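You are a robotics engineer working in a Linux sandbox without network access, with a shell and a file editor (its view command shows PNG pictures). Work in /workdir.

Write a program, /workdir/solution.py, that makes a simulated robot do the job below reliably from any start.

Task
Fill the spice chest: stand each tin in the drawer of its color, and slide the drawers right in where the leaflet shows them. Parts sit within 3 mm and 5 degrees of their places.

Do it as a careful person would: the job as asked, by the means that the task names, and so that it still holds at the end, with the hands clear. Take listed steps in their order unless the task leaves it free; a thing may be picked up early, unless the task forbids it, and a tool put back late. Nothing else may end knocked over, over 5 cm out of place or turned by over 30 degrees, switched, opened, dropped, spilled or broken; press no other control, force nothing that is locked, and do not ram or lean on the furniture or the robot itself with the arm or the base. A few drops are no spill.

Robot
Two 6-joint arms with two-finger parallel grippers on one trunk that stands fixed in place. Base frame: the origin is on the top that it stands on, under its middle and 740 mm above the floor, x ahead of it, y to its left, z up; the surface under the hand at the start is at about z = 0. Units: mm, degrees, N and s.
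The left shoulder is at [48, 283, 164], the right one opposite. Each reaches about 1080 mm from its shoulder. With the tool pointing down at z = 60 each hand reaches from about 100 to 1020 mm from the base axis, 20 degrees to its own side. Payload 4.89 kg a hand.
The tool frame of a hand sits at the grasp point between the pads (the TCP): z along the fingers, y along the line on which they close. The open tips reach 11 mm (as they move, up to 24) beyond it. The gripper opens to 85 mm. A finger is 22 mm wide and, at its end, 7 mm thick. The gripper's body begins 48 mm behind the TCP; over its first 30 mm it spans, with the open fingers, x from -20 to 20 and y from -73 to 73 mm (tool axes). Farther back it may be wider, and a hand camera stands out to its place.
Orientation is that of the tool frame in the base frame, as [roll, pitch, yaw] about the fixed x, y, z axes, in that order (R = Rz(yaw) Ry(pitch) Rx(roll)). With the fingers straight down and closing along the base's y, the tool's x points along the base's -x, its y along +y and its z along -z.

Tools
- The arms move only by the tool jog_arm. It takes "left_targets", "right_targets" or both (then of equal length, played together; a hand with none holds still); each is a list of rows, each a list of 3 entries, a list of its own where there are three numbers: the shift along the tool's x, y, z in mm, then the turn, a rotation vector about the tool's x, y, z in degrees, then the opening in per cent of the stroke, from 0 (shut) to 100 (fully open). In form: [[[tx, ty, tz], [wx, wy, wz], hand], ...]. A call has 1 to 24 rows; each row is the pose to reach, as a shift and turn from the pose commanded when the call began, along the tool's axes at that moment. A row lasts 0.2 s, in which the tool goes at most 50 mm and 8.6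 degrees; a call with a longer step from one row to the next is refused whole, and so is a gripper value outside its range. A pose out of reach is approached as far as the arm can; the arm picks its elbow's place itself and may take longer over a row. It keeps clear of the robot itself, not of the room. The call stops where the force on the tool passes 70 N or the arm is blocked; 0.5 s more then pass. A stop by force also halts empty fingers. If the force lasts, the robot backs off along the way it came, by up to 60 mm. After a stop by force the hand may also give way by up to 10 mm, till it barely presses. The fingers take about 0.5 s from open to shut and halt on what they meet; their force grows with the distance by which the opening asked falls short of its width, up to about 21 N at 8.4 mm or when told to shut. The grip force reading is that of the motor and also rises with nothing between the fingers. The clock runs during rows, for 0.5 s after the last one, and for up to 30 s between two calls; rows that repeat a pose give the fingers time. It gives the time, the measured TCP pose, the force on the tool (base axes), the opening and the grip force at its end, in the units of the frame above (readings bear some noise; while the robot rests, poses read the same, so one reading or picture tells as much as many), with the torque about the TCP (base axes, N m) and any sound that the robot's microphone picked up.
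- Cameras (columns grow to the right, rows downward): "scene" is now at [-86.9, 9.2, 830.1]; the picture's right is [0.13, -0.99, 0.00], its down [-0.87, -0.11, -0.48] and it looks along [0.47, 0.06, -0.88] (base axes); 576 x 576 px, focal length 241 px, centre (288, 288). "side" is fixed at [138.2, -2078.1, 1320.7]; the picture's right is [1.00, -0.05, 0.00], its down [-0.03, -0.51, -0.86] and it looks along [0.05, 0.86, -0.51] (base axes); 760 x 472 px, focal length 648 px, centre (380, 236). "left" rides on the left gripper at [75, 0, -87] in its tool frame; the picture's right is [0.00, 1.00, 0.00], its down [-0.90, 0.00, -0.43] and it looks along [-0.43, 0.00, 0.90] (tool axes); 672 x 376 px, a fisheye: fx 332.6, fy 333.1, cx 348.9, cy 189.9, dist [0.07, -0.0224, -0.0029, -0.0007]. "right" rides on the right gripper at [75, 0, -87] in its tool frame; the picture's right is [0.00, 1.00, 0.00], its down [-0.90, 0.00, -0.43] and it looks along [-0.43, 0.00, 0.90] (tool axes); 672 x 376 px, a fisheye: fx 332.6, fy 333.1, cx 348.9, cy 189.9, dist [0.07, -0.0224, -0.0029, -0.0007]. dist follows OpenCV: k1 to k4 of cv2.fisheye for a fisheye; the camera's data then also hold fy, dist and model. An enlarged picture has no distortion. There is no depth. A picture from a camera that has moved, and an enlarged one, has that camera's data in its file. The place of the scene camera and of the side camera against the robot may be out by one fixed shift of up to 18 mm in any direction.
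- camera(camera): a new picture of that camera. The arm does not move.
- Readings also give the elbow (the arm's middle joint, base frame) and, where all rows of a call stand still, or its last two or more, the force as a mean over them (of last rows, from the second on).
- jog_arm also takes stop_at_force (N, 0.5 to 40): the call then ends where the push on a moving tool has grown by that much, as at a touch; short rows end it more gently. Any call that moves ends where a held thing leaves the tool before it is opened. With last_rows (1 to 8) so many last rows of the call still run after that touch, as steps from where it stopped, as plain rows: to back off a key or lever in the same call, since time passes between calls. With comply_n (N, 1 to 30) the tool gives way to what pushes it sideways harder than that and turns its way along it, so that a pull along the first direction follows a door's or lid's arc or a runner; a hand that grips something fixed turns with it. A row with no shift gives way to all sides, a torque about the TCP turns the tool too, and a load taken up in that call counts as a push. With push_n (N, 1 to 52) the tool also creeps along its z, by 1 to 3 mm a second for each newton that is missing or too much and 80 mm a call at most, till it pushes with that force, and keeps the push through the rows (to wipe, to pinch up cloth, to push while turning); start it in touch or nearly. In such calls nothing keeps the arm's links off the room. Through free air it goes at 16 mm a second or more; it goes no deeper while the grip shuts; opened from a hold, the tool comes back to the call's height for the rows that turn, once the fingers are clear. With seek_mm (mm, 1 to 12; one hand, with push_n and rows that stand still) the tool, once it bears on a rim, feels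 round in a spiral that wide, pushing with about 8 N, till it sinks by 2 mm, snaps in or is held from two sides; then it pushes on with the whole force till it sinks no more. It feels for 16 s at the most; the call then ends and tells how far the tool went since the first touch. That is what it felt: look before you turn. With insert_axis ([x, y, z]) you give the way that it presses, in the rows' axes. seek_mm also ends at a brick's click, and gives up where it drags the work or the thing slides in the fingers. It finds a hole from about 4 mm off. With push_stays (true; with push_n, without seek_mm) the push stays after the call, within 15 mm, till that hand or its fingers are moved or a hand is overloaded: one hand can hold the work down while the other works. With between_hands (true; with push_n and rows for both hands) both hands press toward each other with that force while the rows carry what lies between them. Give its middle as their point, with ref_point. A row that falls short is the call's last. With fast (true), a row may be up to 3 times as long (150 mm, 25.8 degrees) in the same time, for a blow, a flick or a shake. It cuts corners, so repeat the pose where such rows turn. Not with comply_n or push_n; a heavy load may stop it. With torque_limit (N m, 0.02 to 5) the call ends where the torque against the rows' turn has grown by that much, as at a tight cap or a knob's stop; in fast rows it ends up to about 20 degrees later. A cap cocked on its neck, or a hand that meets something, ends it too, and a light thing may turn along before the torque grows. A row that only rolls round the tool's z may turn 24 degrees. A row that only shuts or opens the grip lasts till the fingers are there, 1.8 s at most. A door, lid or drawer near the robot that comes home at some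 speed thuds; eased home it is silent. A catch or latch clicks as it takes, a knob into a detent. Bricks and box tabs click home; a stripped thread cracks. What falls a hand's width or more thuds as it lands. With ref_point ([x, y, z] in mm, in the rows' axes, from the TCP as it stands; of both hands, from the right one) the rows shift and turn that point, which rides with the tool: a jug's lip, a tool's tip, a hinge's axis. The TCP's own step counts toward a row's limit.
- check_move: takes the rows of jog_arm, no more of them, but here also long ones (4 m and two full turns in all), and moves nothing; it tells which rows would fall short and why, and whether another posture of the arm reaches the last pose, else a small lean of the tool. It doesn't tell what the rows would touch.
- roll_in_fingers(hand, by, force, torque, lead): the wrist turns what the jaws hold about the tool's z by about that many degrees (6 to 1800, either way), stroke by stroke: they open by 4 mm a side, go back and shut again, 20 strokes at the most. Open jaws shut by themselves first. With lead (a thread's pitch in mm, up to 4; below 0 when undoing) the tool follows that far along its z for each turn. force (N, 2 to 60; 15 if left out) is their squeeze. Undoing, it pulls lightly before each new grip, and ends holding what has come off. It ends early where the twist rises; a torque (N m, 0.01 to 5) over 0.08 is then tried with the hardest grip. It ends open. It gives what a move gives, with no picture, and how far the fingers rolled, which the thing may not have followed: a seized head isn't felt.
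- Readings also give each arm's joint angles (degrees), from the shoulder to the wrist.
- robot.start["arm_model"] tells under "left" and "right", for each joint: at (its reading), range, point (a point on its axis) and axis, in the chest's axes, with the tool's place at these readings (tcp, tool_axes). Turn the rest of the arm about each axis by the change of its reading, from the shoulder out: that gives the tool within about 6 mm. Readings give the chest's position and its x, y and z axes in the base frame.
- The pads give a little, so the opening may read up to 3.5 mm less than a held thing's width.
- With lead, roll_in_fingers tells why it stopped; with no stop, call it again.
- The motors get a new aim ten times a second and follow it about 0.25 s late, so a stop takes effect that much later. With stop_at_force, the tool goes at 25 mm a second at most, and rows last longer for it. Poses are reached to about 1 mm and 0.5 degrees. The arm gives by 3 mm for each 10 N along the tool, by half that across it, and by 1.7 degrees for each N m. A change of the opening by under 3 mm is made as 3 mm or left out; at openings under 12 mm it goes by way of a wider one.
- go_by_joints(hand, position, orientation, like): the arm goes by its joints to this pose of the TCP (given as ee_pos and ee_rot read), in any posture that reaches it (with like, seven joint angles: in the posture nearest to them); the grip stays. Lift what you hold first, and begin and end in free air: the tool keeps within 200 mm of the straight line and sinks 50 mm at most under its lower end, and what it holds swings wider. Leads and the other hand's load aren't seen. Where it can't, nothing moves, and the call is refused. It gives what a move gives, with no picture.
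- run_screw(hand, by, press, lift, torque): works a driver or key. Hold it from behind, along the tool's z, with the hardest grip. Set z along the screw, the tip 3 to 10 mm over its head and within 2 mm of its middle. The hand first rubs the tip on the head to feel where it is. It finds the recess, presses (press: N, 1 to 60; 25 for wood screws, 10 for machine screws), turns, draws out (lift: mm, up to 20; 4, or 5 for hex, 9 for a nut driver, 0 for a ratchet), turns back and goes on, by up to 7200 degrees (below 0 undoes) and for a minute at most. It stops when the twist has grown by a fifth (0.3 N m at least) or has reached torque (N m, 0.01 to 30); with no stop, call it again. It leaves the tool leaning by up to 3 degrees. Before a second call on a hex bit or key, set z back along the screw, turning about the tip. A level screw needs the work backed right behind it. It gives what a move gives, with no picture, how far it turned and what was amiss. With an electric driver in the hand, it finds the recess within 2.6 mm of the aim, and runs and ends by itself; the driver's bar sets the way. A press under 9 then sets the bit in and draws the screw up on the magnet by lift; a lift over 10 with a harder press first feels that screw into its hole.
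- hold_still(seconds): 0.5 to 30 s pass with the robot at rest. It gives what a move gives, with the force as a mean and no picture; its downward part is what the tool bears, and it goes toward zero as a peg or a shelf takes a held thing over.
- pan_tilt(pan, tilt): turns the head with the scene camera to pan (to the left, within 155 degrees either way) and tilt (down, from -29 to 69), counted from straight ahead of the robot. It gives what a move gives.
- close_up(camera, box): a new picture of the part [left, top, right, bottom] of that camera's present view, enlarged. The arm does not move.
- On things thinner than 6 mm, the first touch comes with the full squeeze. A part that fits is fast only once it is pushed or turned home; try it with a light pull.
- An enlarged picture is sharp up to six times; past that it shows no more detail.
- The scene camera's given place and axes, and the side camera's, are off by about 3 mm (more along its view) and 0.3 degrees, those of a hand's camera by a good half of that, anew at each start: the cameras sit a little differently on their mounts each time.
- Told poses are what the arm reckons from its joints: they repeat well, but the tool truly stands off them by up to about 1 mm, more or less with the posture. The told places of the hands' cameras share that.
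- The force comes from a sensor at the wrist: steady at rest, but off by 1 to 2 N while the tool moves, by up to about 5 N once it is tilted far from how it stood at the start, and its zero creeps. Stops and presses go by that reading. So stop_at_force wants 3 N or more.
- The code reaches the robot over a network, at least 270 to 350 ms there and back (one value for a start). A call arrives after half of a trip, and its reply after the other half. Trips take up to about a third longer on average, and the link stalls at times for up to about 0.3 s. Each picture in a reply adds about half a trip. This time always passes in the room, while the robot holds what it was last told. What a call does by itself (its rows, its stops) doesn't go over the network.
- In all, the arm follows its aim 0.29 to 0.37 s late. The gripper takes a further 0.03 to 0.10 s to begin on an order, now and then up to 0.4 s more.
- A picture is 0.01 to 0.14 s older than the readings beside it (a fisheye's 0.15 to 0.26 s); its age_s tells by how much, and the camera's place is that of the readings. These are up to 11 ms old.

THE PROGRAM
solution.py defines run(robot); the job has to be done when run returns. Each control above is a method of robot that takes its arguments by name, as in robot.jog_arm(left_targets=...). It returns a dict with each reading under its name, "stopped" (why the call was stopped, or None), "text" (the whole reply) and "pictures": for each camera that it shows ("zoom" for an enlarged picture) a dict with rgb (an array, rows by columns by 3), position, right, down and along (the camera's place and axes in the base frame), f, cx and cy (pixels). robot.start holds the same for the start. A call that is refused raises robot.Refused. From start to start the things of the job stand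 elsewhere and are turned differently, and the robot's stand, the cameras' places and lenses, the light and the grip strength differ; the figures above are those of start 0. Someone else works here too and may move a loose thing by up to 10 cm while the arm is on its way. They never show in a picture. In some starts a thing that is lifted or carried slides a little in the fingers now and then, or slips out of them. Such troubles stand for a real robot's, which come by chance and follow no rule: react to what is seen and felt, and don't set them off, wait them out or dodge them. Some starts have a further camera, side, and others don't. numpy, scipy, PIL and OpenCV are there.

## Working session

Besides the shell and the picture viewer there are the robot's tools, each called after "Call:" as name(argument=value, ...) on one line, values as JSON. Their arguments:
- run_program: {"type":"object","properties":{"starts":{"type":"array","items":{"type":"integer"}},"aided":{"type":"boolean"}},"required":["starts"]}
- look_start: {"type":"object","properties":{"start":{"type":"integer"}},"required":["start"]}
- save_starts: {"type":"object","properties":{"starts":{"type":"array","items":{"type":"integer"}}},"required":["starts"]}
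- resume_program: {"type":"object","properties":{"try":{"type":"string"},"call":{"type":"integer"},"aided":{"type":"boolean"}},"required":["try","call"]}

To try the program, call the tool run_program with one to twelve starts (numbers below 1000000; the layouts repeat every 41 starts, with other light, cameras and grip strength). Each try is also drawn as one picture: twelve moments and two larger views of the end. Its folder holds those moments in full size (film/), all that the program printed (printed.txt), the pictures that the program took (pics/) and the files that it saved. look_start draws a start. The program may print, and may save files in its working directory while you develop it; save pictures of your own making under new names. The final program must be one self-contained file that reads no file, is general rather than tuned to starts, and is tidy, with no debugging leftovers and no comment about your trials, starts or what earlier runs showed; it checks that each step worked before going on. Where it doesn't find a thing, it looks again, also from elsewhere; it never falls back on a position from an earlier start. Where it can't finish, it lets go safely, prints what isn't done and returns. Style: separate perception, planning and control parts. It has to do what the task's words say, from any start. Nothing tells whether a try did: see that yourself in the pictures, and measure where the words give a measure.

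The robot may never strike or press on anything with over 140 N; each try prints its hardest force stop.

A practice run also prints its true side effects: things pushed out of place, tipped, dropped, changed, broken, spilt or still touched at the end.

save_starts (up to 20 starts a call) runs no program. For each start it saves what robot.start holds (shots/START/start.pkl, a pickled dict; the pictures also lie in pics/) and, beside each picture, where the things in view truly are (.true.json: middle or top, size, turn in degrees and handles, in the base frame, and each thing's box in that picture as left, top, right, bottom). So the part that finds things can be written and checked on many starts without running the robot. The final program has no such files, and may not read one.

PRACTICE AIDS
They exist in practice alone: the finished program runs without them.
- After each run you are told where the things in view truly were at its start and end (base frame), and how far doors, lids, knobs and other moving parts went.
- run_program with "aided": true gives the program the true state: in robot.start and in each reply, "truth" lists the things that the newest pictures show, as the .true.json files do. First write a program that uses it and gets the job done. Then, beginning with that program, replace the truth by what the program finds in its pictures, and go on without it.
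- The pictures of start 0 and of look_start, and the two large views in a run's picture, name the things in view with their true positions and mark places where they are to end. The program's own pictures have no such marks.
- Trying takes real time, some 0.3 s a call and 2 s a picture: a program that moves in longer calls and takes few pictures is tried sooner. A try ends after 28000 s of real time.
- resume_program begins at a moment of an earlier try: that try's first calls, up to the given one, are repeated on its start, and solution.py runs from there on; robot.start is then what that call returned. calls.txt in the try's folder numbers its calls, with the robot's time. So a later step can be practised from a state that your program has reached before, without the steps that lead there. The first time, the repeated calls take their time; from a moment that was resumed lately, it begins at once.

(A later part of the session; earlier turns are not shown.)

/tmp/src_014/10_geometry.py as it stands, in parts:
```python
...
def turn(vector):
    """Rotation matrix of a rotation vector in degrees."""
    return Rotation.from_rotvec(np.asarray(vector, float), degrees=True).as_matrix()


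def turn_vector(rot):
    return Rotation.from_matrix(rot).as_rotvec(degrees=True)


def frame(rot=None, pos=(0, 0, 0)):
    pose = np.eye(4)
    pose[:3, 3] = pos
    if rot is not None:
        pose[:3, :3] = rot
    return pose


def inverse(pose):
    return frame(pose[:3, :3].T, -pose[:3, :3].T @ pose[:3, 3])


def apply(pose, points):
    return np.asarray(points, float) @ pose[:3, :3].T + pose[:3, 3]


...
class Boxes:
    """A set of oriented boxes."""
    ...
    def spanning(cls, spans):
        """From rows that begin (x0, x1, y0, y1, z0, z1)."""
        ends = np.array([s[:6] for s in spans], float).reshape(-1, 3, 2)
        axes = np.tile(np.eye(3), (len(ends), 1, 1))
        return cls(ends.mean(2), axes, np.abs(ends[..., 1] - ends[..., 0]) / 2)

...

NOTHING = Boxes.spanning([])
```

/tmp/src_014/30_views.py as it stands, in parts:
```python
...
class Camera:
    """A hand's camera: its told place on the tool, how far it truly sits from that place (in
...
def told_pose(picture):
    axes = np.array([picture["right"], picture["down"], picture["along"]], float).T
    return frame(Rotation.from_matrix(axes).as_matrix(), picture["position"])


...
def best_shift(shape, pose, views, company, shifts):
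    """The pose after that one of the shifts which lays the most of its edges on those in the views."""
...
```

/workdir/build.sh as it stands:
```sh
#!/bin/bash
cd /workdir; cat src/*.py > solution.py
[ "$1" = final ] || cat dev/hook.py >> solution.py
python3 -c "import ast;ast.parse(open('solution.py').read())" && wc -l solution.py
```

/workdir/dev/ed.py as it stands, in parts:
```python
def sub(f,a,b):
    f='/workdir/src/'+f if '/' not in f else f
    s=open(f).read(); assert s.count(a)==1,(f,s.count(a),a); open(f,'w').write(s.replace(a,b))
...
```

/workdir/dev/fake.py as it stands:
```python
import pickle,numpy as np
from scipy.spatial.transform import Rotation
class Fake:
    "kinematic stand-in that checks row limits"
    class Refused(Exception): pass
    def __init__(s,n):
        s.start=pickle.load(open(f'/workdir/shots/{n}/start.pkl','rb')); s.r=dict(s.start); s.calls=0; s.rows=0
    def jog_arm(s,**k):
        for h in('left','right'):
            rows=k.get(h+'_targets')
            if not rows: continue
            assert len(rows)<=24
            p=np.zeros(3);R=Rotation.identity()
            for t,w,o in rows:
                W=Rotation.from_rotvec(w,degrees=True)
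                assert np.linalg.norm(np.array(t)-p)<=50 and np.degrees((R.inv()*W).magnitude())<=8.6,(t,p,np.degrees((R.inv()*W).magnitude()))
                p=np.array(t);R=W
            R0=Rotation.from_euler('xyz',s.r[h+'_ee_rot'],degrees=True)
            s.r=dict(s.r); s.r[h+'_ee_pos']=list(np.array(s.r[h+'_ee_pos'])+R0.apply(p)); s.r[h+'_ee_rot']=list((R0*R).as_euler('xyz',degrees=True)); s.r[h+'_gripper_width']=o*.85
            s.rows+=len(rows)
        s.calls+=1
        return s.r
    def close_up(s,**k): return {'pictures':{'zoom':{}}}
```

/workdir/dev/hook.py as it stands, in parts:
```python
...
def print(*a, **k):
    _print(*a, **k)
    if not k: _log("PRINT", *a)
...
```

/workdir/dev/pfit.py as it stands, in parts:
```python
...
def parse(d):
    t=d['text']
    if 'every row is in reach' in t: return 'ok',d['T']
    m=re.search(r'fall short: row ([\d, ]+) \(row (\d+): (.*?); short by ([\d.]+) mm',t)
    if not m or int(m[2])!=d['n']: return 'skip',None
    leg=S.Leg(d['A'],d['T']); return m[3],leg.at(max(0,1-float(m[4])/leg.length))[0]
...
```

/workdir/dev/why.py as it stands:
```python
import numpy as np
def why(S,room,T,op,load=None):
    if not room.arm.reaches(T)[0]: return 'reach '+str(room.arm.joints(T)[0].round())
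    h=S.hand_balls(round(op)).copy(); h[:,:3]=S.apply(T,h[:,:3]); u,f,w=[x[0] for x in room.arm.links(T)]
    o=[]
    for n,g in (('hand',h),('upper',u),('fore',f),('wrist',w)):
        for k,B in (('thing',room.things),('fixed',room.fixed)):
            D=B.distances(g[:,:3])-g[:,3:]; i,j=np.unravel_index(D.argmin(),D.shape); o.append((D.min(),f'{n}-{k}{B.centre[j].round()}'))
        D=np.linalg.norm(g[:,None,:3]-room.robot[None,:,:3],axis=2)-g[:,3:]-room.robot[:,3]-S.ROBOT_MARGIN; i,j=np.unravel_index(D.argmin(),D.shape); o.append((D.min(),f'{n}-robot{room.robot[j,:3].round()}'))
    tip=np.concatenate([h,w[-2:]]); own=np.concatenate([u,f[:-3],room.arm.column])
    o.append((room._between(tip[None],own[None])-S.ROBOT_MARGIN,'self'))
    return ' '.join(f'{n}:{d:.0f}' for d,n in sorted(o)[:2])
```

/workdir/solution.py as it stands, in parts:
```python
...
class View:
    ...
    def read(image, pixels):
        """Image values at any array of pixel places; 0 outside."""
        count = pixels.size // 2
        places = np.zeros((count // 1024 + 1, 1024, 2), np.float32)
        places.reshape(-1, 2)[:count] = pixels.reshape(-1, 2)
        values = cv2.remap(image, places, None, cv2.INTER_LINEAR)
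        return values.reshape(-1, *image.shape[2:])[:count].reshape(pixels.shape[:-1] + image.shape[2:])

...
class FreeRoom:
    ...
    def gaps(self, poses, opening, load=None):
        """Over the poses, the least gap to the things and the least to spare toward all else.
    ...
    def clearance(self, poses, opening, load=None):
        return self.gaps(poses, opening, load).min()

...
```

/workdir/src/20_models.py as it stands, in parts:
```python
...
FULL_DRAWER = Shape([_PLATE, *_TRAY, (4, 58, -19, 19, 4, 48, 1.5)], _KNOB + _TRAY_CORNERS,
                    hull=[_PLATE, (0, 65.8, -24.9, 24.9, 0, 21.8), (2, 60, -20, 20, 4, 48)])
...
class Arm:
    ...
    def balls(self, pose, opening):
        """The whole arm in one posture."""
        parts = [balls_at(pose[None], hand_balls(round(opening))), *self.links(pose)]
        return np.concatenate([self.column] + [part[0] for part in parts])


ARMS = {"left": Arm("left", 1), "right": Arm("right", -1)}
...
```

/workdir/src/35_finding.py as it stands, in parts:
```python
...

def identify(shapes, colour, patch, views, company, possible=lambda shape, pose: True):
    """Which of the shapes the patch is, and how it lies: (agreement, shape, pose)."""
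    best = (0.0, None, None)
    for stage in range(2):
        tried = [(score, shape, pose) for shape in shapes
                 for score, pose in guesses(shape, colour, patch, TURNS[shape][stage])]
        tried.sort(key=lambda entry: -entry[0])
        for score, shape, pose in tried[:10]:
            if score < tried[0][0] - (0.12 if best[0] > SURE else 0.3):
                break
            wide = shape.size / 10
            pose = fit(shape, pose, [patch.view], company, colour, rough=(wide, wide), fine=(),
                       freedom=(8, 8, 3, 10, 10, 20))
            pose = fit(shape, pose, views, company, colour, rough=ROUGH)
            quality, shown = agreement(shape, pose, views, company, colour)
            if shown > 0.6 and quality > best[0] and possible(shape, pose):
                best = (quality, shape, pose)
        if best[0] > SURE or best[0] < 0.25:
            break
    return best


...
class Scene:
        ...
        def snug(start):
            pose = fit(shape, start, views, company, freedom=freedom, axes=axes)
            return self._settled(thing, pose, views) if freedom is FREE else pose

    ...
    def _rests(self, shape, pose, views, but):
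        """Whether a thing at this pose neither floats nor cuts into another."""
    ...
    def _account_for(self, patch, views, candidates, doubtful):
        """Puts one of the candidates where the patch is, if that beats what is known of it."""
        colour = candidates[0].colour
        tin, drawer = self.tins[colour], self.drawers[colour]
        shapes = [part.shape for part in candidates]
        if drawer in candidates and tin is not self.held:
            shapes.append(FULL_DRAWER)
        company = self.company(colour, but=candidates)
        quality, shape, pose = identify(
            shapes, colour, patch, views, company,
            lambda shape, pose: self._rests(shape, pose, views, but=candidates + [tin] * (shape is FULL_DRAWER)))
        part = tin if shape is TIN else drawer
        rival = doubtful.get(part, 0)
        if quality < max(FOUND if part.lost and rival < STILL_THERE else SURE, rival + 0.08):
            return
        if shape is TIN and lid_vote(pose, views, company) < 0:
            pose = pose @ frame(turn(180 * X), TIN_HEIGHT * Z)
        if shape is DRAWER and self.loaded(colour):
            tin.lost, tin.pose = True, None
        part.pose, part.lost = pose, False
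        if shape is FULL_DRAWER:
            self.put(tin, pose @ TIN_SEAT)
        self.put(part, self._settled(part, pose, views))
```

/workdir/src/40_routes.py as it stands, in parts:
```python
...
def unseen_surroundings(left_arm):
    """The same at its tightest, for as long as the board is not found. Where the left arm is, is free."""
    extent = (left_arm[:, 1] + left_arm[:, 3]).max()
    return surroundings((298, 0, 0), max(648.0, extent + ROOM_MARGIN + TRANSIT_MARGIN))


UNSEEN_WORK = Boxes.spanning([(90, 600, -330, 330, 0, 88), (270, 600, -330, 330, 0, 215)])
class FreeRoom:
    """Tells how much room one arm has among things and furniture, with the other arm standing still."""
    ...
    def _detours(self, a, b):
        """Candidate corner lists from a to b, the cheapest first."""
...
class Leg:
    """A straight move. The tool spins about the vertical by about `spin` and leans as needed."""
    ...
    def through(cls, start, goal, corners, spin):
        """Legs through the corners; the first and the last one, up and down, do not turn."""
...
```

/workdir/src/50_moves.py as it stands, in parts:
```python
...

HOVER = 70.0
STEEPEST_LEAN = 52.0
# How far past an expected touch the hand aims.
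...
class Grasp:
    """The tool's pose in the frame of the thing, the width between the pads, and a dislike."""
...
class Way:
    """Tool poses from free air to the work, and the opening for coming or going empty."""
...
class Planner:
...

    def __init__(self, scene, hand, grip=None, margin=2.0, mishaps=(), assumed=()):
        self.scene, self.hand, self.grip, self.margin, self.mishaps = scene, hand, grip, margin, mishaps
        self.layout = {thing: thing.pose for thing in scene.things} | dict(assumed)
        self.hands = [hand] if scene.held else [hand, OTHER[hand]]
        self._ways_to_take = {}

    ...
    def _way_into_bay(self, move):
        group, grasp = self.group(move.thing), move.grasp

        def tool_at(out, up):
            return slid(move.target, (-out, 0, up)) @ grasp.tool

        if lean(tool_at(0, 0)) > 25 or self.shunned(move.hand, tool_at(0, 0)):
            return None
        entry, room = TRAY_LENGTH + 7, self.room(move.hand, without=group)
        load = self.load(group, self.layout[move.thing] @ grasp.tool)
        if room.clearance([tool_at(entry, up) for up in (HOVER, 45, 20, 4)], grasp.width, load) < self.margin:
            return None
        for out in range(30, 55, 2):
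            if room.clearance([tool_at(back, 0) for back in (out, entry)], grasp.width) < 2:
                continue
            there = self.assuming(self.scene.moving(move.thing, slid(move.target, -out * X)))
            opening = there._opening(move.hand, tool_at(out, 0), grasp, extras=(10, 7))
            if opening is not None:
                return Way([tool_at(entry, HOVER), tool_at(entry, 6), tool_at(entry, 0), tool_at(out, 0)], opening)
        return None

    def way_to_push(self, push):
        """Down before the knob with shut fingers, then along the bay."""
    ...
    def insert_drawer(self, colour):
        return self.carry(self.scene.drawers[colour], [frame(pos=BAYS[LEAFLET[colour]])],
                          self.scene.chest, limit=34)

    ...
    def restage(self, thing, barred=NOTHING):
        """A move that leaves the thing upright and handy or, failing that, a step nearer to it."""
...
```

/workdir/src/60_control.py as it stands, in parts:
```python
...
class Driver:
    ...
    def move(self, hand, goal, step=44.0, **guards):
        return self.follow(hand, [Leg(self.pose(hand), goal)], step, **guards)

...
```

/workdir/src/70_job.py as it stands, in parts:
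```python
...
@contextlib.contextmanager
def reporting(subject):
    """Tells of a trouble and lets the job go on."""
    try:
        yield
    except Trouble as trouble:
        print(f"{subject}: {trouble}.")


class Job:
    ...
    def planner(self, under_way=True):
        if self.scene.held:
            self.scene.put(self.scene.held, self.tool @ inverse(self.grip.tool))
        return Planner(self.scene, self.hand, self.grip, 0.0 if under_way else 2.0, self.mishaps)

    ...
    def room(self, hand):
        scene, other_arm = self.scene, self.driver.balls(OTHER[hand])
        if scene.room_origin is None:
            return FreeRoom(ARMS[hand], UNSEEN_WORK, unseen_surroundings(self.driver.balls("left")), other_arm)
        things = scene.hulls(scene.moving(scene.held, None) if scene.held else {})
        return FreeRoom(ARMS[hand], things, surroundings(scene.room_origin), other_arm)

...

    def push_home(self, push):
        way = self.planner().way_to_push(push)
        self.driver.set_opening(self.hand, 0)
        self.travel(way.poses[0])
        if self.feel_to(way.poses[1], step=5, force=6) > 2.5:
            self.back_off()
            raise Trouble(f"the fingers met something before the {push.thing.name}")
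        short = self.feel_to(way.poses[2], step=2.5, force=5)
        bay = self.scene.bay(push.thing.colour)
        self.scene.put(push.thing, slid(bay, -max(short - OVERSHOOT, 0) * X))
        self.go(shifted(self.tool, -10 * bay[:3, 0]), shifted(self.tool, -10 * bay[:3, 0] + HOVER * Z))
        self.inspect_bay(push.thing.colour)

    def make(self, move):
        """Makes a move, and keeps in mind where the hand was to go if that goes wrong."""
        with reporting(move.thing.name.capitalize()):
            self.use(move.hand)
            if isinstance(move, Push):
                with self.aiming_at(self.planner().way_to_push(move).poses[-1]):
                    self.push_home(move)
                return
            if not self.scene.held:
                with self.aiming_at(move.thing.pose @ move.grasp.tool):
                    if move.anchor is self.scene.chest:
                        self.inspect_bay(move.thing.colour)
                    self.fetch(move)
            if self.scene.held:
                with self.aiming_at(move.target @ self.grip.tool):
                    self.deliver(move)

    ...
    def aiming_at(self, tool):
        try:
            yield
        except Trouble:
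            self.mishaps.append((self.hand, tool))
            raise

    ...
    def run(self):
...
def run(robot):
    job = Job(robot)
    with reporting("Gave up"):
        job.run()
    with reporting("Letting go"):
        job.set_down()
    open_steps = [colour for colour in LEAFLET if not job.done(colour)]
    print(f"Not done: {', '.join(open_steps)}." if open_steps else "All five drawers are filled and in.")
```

```bash
cd /workdir && cat dev/ed.py && python3 - <<'E'
import sys; sys.path.insert(0,'dev')
from ed import *
import inspect
print(inspect.signature(sub))
E
```

```text
def sub(f,a,b):
    f='/workdir/src/'+f if '/' not in f else f
    s=open(f).read(); assert s.count(a)==1,(f,s.count(a),a); open(f,'w').write(s.replace(a,b))
def between(f,a,b,new):
    f='/workdir/src/'+f if '/' not in f else f
    s=open(f).read(); assert s.count(a)==1,(f,s.count(a),a); i=s.index(a); j=s.index(b,i) if b else len(s); open(f,'w').write(s[:i]+new+s[j:])
(f, a, b)
```

```bash
cd /workdir && cp -r src /tmp/src_020 && python3 - <<'E'
import sys; sys.path.insert(0,'dev')
from ed import *
sub('50_moves.py','''        for out in range(30, 55, 2):
            if room.clearance([tool_at(back, 0) for back in (out, entry)], grasp.width) < 2:
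                continue
''','''        gaps = {out: room.clearance([tool_at(back, 0) for back in (out, entry)], grasp.width)
                for out in range(30, 55, 2)}
        wanted = np.clip(max(gaps.values()), self.margin, FINGER_MARGIN)
        for out in [out for out, gap in gaps.items() if gap >= wanted]:
''')
sub('50_moves.py','''HOVER = 70.0
''','''HOVER, FINGER_MARGIN = 70.0, 2.0
''')
sub('50_moves.py','grip=None, margin=2.0,','grip=None, margin=FINGER_MARGIN,')
sub('70_job.py','0.0 if under_way else 2.0, self.mishaps)','0.0 if under_way else FINGER_MARGIN, self.mishaps)')
E
./build.sh final && python3 /tmp/w.py | grep -E "True|False"
python3 - <<'E'
import ast,re,collections
s=open('/workdir/solution.py').read(); t=ast.parse(s)
words=collections.Counter(re.findall(r'[A-Za-z_]\w*',re.sub(r'""".*?"""|#.*?\n','\n',s,flags=re.S)))
for n in ast.walk(t):
    if isinstance(n,(ast.FunctionDef,ast.ClassDef)) and words[n.name]<2 and not n.name.startswith('__'): print('unused def',n.name)
    if isinstance(n,ast.Name) and isinstance(n.ctx,ast.Store) and words[n.id]<2: print('unused name',n.id,n.lineno)
    if isinstance(n,ast.Attribute) and isinstance(n.ctx,ast.Store) and words[n.attr]<2: print('unused attr',n.attr,n.lineno)
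    if isinstance(n,(ast.Import,ast.ImportFrom)):
        for a in n.names:
            if words[a.asname or a.name]<2: print('unused import',a.name)
    if isinstance(n,ast.FunctionDef):
        used={x.id for x in ast.walk(n) if isinstance(x,ast.Name) and isinstance(x.ctx,ast.Load)}
        for a in n.args.args:
            if a.arg not in used and a.arg not in('self','cls'): print('unused arg',n.name,a.arg)
        for x in ast.walk(n):
            if isinstance(x,ast.Name) and isinstance(x.ctx,ast.Store) and x.id not in used and x.id!='_': print('unused local',n.name,x.id)
L=s.split('\n')
print(collections.Counter(len(l)//5*5 for l in L if len(l)>=100))
for i,l in enumerate(L,1):
    if len(l)>110: print(i,len(l),l.strip())
E
```

```text
2217 solution.py
True
True
Counter({100: 54, 105: 31, 110: 14, 120: 1, 115: 1})
1060 113 angles += tuple(side * angle for angle in (4, 9, 15, 22, 30, 40, 50, 61, 73, 86) for side in (1, -1))
1079 120 yield 0.02 + (reach + min(abs(angle), 30)) / 400, snug(best_shift(shape, start, views, company, shifts))
1145 113 lambda shape, pose: self._rests(shape, pose, views, but=candidates + [tin] * (shape is FULL_DRAWER)))
1263 113 paths = (Leg.through(start, goal, corners, spin) for corners in self._detours(start[:3, 3], goal[:3, 3]))
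1347 111 return Grasp(self.tool @ frame(turn(turn_vector(off[:3, :3]) * Y), off[:3, 3] * (1, 0, 1)), self.width)
1449 113 points = np.concatenate([apply(inverse(tool) @ self.layout[thing], thing.shape.skin) for thing in group])
1528 115 return Way([tool_at(entry, HOVER), tool_at(entry, 6), tool_at(entry, 0), tool_at(out, 0)], opening)
1646 114 + 0.3 * np.linalg.norm(places - ideal, axis=1) + 2 * np.maximum(shape.size + 35 - gaps, 0))
1719 113 subject, tries = drawer, [lambda plan: plan.insert_drawer(colour), lambda plan: plan.restage(drawer)]
1865 112 self.cameras = {hand: Camera(inverse(self.driver.pose(hand)) @ told_pose(robot.start["pictures"][hand]))
1888 111 return FreeRoom(ARMS[hand], UNSEEN_WORK, unseen_surroundings(self.driver.balls("left")), other_arm)
1969 113 balls.append([(*apply(self.tool @ inverse(self.grip.tool), masked.shape.middle), masked.shape.size)])
```

```bash
cd /workdir && python3 - <<'E'
import sys; sys.path.insert(0,'dev')
from ed import *
sub('35_finding.py','''            angles += tuple(side * angle for angle in (4, 9, 15, 22, 30, 40, 50, 61, 73, 86) for side in (1, -1))
''','''            angles += tuple(np.kron((4, 9, 15, 22, 30, 40, 50, 61, 73, 86), (1, -1)))
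''')
sub('35_finding.py','''                yield 0.02 + (reach + min(abs(angle), 30)) / 400, snug(best_shift(shape, start, views, company, shifts))
''','''                handicap = 0.02 + (reach + min(abs(angle), 30)) / 400
                yield handicap, snug(best_shift(shape, start, views, company, shifts))
''')
sub('35_finding.py','''        quality, shape, pose = identify(
            shapes, colour, patch, views, company,
            lambda shape, pose: self._rests(shape, pose, views, but=candidates + [tin] * (shape is FULL_DRAWER)))
''','''
        def possible(shape, pose):
            return self._rests(shape, pose, views, but=candidates + [tin] * (shape is FULL_DRAWER))

        quality, shape, pose = identify(shapes, colour, patch, views, company, possible)
''')
sub('35_finding.py','company, possible=lambda shape, pose: True):','company, possible):')
sub('40_routes.py','''        paths = (Leg.through(start, goal, corners, spin) for corners in self._detours(start[:3, 3], goal[:3, 3]))
''','''        detours = self._detours(start[:3, 3], goal[:3, 3])
        paths = (Leg.through(start, goal, corners, spin) for corners in detours)
''')
sub('50_moves.py','''        return Grasp(self.tool @ frame(turn(turn_vector(off[:3, :3]) * Y), off[:3, 3] * (1, 0, 1)), self.width)
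''','''        kept = frame(turn(turn_vector(off[:3, :3]) * Y), off[:3, 3] * (1, 0, 1))
        return Grasp(self.tool @ kept, self.width)
''')
sub('50_moves.py','''        points = np.concatenate([apply(inverse(tool) @ self.layout[thing], thing.shape.skin) for thing in group])
''','''        points = np.concatenate([apply(inverse(tool) @ self.layout[thing], thing.shape.skin)
                                 for thing in group])
''')
sub('50_moves.py','''                return Way([tool_at(entry, HOVER), tool_at(entry, 6), tool_at(entry, 0), tool_at(out, 0)], opening)
''','''                return Way([tool_at(entry, up) for up in (HOVER, 6, 0)] + [tool_at(out, 0)], opening)
''')
sub('50_moves.py','''                       + 0.3 * np.linalg.norm(places - ideal, axis=1) + 2 * np.maximum(shape.size + 35 - gaps, 0))
''','''                       + 0.3 * np.linalg.norm(places - ideal, axis=1)
                       + 2 * np.maximum(shape.size + 35 - gaps, 0))
''')
sub('50_moves.py','''            subject, tries = drawer, [lambda plan: plan.insert_drawer(colour), lambda plan: plan.restage(drawer)]
''','''            subject, tries = drawer, [lambda plan: plan.insert_drawer(colour),
                                      lambda plan: plan.restage(drawer)]
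''')
sub('70_job.py','''        self.cameras = {hand: Camera(inverse(self.driver.pose(hand)) @ told_pose(robot.start["pictures"][hand]))
                        for hand in ARMS}
''','''        pictures = robot.start["pictures"]
        self.cameras = {hand: Camera(inverse(self.driver.pose(hand)) @ told_pose(pictures[hand]))
                        for hand in ARMS}
''')
sub('70_job.py','''            return FreeRoom(ARMS[hand], UNSEEN_WORK, unseen_surroundings(self.driver.balls("left")), other_arm)
''','''            furniture = unseen_surroundings(self.driver.balls("left"))
            return FreeRoom(ARMS[hand], UNSEEN_WORK, furniture, other_arm)
''')
sub('70_job.py','''            balls.append([(*apply(self.tool @ inverse(self.grip.tool), masked.shape.middle), masked.shape.size)])
''','''            middle = apply(self.tool @ inverse(self.grip.tool), masked.shape.middle)
            balls.append([(*middle, masked.shape.size)])
''')
sub('10_geometry.py','NOTHING = Boxes.spanning([])\n','NOTHING = Boxes.spanning([])\n\n')
E
grep -n "identify(" src/*.py dev/*.py | cut -c1-140; tail -c 200 src/20_models.py | cat -A | tail -3; head -3 src/30_views.py | cat -A
./build.sh final; grep -n -B3 "^# =====" solution.py | grep -v "^--" | awk 'NR<=80' | cut -c1-70; grep -n "#" solution.py | grep -v "=====" | cut -c1-130
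```

```text
src/35_finding.py:133:def identify(shapes, colour, patch, views, company, possible):
src/35_finding.py:299:            pose = identify([CHEST], "wood", patch, views, Company(),
src/35_finding.py:428:        quality, shape, pose = identify(shapes, colour, patch, views, company, possible)
    """Tool pose with the fingers straight down; at yaw 0 the camera is on the robot's side."""$
    return frame(turn(yaw * Z) @ np.diag([-1.0, 1, -1]), (x, y, z))$
$
$
# ======================================================================================$
# Perception: pictures, and fitting a shape to them$
2229 solution.py
16-from scipy.spatial.transform import Rotation
17-
18-
19:# =================================================================
20-# Geometry
21:# =================================================================
156-NOTHING = Boxes.spanning([])
157-
158-
159:# ================================================================
160-# Models: the parts, the leaflet's plan and the robot
161:# ================================================================
383-    return frame(turn(yaw * Z) @ np.diag([-1.0, 1, -1]), (x, y, z)
384-
385-
386:# ================================================================
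387-# Perception: pictures, and fitting a shape to them
388:# ================================================================
720-    return fit(BOARD, best[1], views, Company(), "board", rough=(2
721-               freedom=ON_ITS_BASE)
722-
723:# ================================================================
724-# Perception: finding things
725:# ================================================================
1160-            self.put(tin, pose @ TIN_SEAT)
1161-        self.put(part, self._settled(part, pose, views))
1162-
1163:# ===============================================================
1164-# Planning: free room and routes
1165:# ===============================================================
1326-        return [cls(a, b) for a, b in zip(poses, poses[1:])]
1327-
1328-
1329:# ===============================================================
1330-# Planning: grasps and moves
1331:# ===============================================================
1759-def parked_balls(hand):
1760-    return ARMS[hand].balls(PARKED[hand], FULL_OPENING)
1761-
1762:# ===============================================================
1763-# Control
1764:# ===============================================================
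1846-        return self.robot.close_up(camera=hand, box=[int(v) for v
1847-
1848-
1849:# ===============================================================
1850-# The job
1851:# ===============================================================
20:# Geometry
160:# Models: the parts, the leaflet's plan and the robot
216:# All parts have z up and x along the way that the drawers slide in. A tin's origin is the
217:# middle of its foot, a drawer's the middle of the lower back edge of its front plate, and the
218:# chest's lies under the middle of the front of its plinth.
254:# The leaflet's steps in their order.
264:# The two finger pads of a fully open hand, in the tool frame.
375:# The mast between the arms, with the head camera on top, and its foot.
387:# Perception: pictures, and fitting a shape to them
724:# Perception: finding things
727:# Levels of agreement between a pose and the pictures.
748:# For each shape the turns that it is likely to have, then all that it can have.
903:    # ----- how things stand to each other
970:    # ----- following things in pictures
1164:# Planning: free room and routes
1167:# The gaps that an arm keeps: to the room, to the rest of the robot, to things that it passes,
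1168:# and with its upper arm to the mast.
1330:# Planning: grasps and moves
1335:# How far past an expected touch the hand aims.
1383:# Ways to lie other than upright, for turning a thing over in two moves.
1386:# In the frame of a bay: the lane in which its drawer is lowered and slid in.
1388:# In the frame of the chest: where no part is put out of the way.
1462:    # ----- can a hand get at it?
1553:    # ----- single moves
1607:    # ----- putting things where they are easier to work with
1710:    # ----- what to do next
1763:# Control
1850:# The job
1855:# How far a tin may stand off the middle of its tray; each new attempt is judged a little more mildly.
1893:    # ----- going about
1974:    # ----- looking
2038:    # ----- the moves
2166:    # ----- the whole
```

```bash
cd /workdir && printf '\n' >> src/30_views.py && printf '\n' >> src/35_finding.py && printf '\n' >> src/50_moves.py && python3 - <<'E'
import sys; sys.path.insert(0,'dev')
from ed import *
sub('70_job.py','''def reporting(subject):
    """Tells of a trouble and lets the job go on."""
    try:
        yield
    except Trouble as trouble:
''','''def reporting(subject, kind=Trouble):
    """Tells of a trouble and lets the job go on."""
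    try:
        yield
    except kind as trouble:
''')
sub('70_job.py','''    with reporting("Gave up"):
        job.run()
    with reporting("Letting go"):
''','''    with reporting("Gave up", Exception):
        job.run()
    with reporting("Letting go", Exception):
''')
sub('70_job.py','''    def push_home(self, push):
        way = self.planner().way_to_push(push)
''','''    def push_home(self, push, way):
''')
sub('70_job.py','''            if isinstance(move, Push):
                with self.aiming_at(self.planner().way_to_push(move).poses[-1]):
                    self.push_home(move)
                return
            if not self.scene.held:
''','''            if isinstance(move, Push):
                way = self.planner().way_to_push(move)
                if way:
                    with self.aiming_at(way.poses[-1]):
                        self.push_home(move, way)
                return
            if not self.scene.held and move.thing.pose is not None:
''')
E
./build.sh final; cat dev/lib.py | head -20; (time timeout 560 python3 dev/sim.py $(seq 0 20) > /tmp/s1.txt 2>&1) 2>&1 | grep real & (timeout 560 python3 dev/sim.py $(seq 21 40) > /tmp/s2.txt 2>&1); wait; cat /tmp/s1.txt /tmp/s2.txt | cut -c1-120 | tail -45
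```

```text
2233 solution.py
import sys,types,glob
import os
sys.path.insert(0,'/workdir/dev')
from util import *
np.set_printoptions(precision=2,suppress=True,linewidth=160)
def load():
    m=types.ModuleType('S'); sys.modules['S']=m
    for f in sorted(glob.glob('/workdir/src/*.py')): exec(compile(open(f).read(),f,'exec'),m.__dict__)
    return m
S=load()
NONE=S.Boxes.spanning([])
def draw(im,view,shape,pose,screens=NONE,col=(0,255,0),k=1):
    p,a,t,o=S.visible_edges(shape,pose,view,screens)
    for u,v,ol in zip(view.project(p-.8*t),view.project(p+.8*t),o):
        cv2.line(im,tuple((((u+.5)*k-.5)*16).astype(int)),tuple((((v+.5)*k-.5)*16).astype(int)),col if ol else (255,255,0),1,cv2.LINE_AA,4)
def canvas(view,k=1,g=.7):
    im=(255*(np.clip(view.light-10,0,255)[...,::-1]/255.)**g*(.6+.4*view.open[...,None])).astype(np.uint8)
    return cv2.resize(im,None,fx=k,fy=k,interpolation=cv2.INTER_CUBIC) if k!=1 else np.ascontiguousarray(im)
def handballs(T,op):
    h=S.hand_balls(min(op,85)).copy(); h[:,:3]=S.apply(T,h[:,:3]); return h
real	0m3.362s
Traceback (most recent call last):
  File "/workdir/dev/sim.py", line 62, in <module>
    try: j.go_all()
         ~~~~~~~~^^
  File "/workdir/dev/sim.py", line 53, in go_all
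    sc.update=update; s.run()
                      ~~~~~^^
  File "/workdir/src/70_job.py", line 368, in run
    self.fill(colour)
    ~~~~~~~~~^^^^^^^^
  File "/workdir/src/70_job.py", line 340, in fill
    self.make(move)
    ~~~~~~~~~^^^^^^
  File "/workdir/dev/sim.py", line 45, in make
    super().make(m)
    ~~~~~~~~~~~~^^^
  File "/workdir/src/70_job.py", line 301, in make
    self.push_home(move, way)
    ~~~~~~~~~~~~~~^^^^^^^^^^^
TypeError: SimJob.push_home() takes 2 positional arguments but 3 were given
Traceback (most recent call last):
  File "/workdir/dev/sim.py", line 62, in <module>
    try: j.go_all()
         ~~~~~~~~^^
  File "/workdir/dev/sim.py", line 53, in go_all
    sc.update=update; s.run()
                      ~~~~~^^
  File "/workdir/src/70_job.py", line 368, in run
    self.fill(colour)
    ~~~~~~~~~^^^^^^^^
  File "/workdir/src/70_job.py", line 340, in fill
    self.make(move)
    ~~~~~~~~~^^^^^^
  File "/workdir/dev/sim.py", line 45, in make
    super().make(m)
    ~~~~~~~~~~~~^^^
  File "/workdir/src/70_job.py", line 301, in make
    self.push_home(move, way)
    ~~~~~~~~~~~~~~^^^^^^^^^^^
TypeError: SimJob.push_home() takes 2 positional arguments but 3 were given
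```

```bash
cd /workdir && grep -n -A3 "def push_home" dev/sim.py dev/simr.py; sed -i -E 's/def push_home\((s|self), ?(\w+)\)/def push_home(\1,\2,way)/; s/super\(\)\.push_home\((\w+)\)/super().push_home(\1,way)/' dev/sim.py dev/simr.py
(timeout 560 python3 dev/sim.py $(seq 0 20) > /tmp/s1.txt 2>&1) & (timeout 560 python3 dev/sim.py $(seq 21 40) > /tmp/s2.txt 2>&1); wait; cat /tmp/s1.txt /tmp/s2.txt | cut -c1-100 | tail -45
```

```text
dev/sim.py:37:    def push_home(s,m):
dev/sim.py-38-        s.want=0; return super().push_home(m)
dev/sim.py-39-    def make(s,m):
dev/sim.py-40-        if isinstance(m,S.Push): s.log.append('P'+m.hand[0])
0 OK 9 s calls 250 pics 67 stage:bdR(w57,c14,l15) stage:gdR seat:gtR(w38,c1,l15) stage:cdR
1 OK 9 s calls 273 pics 76 stage:cdR stage:rdR stage:ydR(w57,c14,l15) stage:bdL stage:gdL(w50,c5,l15
2 OK 11 s calls 246 pics 67 stage:rdR seat:rtR(w38,c9,l0) ins:ydR(w57,c14,l0) stage:bdR(w50,c12,l15)
3 OK 8 s calls 263 pics 72 stage:rdL stage:bdL(w50,c12,l30) stage:gdL(w50,c5,l0) seat:gtL(w38,c1,l15
4 OK 8 s calls 258 pics 71 stage:rdR stage:gdR(w50,c5,l15) stage:gtR(w54,c14,l30) stage:cdR
5 OK 7 s calls 256 pics 71 stage:cdR stage:gdR stage:ydR stage:bdR
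6 OK 7 s calls 245 pics 67 stage:cdR stage:ydR stage:bdR(w7,c12,l0) seat:gtR(w38,c1,l15)
7 OK 7 s calls 235 pics 64 stage:rdR stage:ydR(w7,c12,l15) seat:gtL(w38,c1,l15)
8 OK 7 s calls 243 pics 67 stage:cdR stage:rdR stage:gdR(w7,c12,l0) seat:gtR(w38,c1,l15)
9 OK 9 s calls 261 pics 72 stage:rdR stage:ydR stage:gdL(w7,c12,l0) stage:cdR seat:ctR(w38,c9,l0)
10 OK 6 s calls 232 pics 63 stage:cdR stage:rdR(w50,c5,l15)
11 OK 9 s calls 246 pics 67 stage:cdR seat:rtR(w38,c1,l15) ins:bdR(w57,c14,l0) stage:gdR stage:ctR(w
12 OK 9 s calls 249 pics 68 stage:bdL stage:gdL(w7,c12,l0) seat:gtL(w38,c1,l30) stage:cdL(w50,c5,l15
13 OK 8 s calls 244 pics 67 stage:ydR stage:bdR(w7,c12,l0) seat:btR(w38,c9,l30) stage:cdR
14 OK 6 s calls 228 pics 63 ins:bdR(w57,c14,l0) stage:gdR stage:cdR(w50,c5,l0)
15 OK 11 s calls 260 pics 71 stage:cdR stage:rdR seat:rtR(w38,c1,l15) stage:bdR(w50,c5,l15) stage:gd
16 OK 7 s calls 240 pics 67 stage:ydR ins:bdR(w57,c14,l0) stage:gdR stage:cdR(w50,c5,l15)
17 OK 8 s calls 274 pics 75 stage:rdR stage:ydR stage:bdR(w7,c16,l30) stage:gdR(w7,c12,l0) seat:gtR(
18 OK 11 s calls 270 pics 76 stage:rdR(w50,c5,l15) stage:ydL(w50,c5,l0) stage:bdL(w7,c16,l45) stage:
19 OK 6 s calls 231 pics 63 stage:gdR stage:cdR
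20 OK 7 s calls 253 pics 71 stage:rdR(w50,c5,l15) seat:rtR(w38,c9,l0) stage:gdR stage:bdR seat:gtR(w
21 OK 13 s calls 259 pics 71 stage:cdR stage:ydR(w7,c16,l30) stage:bdR(w50,c5,l15) stage:gdR seat:gt
22 OK 9 s calls 275 pics 75 stage:rdR stage:gdR stage:ydR(w50,c5,l15) stage:bdR stage:cdR
23 OK 11 s calls 279 pics 75 stage:cdR stage:rdR(w50,c8,l0) seat:rtR(w38,c1,l15) stage:ydR stage:bdR
24 OK 8 s calls 232 pics 63 stage:cdR stage:bdR(w50,c5,l30) seat:btR(w38,c1,l15)
25 OK 9 s calls 270 pics 76 stage:cdR stage:rdR stage:gdR stage:bdR(w50,c5,l30) stage:gtR(w54,c14,l4
26 OK 8 s calls 247 pics 67 stage:bdR(w7,c12,l0) stage:gdR(w7,c12,l0) stage:cdR
27 OK 9 s calls 276 pics 75 stage:cdR stage:rdR(w50,c5,l0) stage:ydR stage:bdR(w50,c12,l30) stage:gd
28 OK 9 s calls 259 pics 71 stage:cdR stage:ydR stage:bdR(w50,c8,l0) stage:gdR
29 OK 7 s calls 256 pics 71 stage:rdR stage:gdR stage:bdR(w50,c5,l15) seat:gtR(w38,c1,l15) stage:cdR
30 OK 8 s calls 250 pics 67 stage:rdR stage:bdR stage:cdR
31 OK 15 s calls 266 pics 72 stage:rdR stage:ydR seat:btR(w38,c1,l15) stage:gdL(w50,c12,l15) stage:g
32 OK 8 s calls 260 pics 71 stage:bdR stage:gdR(w7,c12,l15) stage:gtR(w54,c5,l15) stage:cdR
33 OK 13 s calls 265 pics 72 stage:ydR(w50,c5,l15) stage:gdR stage:bdL seat:btL(w38,c9,l0) seat:gtR(
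34 OK 8 s calls 256 pics 71 stage:rdR stage:ydR stage:bdR seat:gtR(w38,c1,l15) stage:cdR
35 OK 8 s calls 270 pics 76 stage:ydR stage:gdR stage:bdL stage:gtR(w54,c5,l45) stage:cdR
36 OK 7 s calls 248 pics 67 stage:ydR(w50,c5,l15) stage:gdR stage:cdR(w7,c12,l0)
37 OK 9 s calls 258 pics 71 stage:cdR stage:ydR(w7,c12,l0) stage:gdR stage:bdR(w50,c5,l15)
38 OK 7 s calls 267 pics 72 stage:rdR(w7,c12,l0) seat:rtR(w38,c1,l15) stage:gdR stage:ydR stage:bdR(
39 OK 10 s calls 271 pics 75 stage:rdR(w50,c5,l0) stage:gdR stage:ydR stage:bdR(w50,c5,l15) stage:cd
40 OK 8 s calls 275 pics 76 stage:cdR stage:rdR stage:gdR stage:ydR(w50,c8,l0) stage:bdL(w50,c8,l0) 
```

```bash
cd /workdir && ./build.sh final && grep -c "dev hook" solution.py; grep -nE "open\(|pickle|truth" solution.py; md5sum solution.py
```

```text
2233 solution.py
0
1be46bfc874e65632a5bc9f7f2c48c36  solution.py
```

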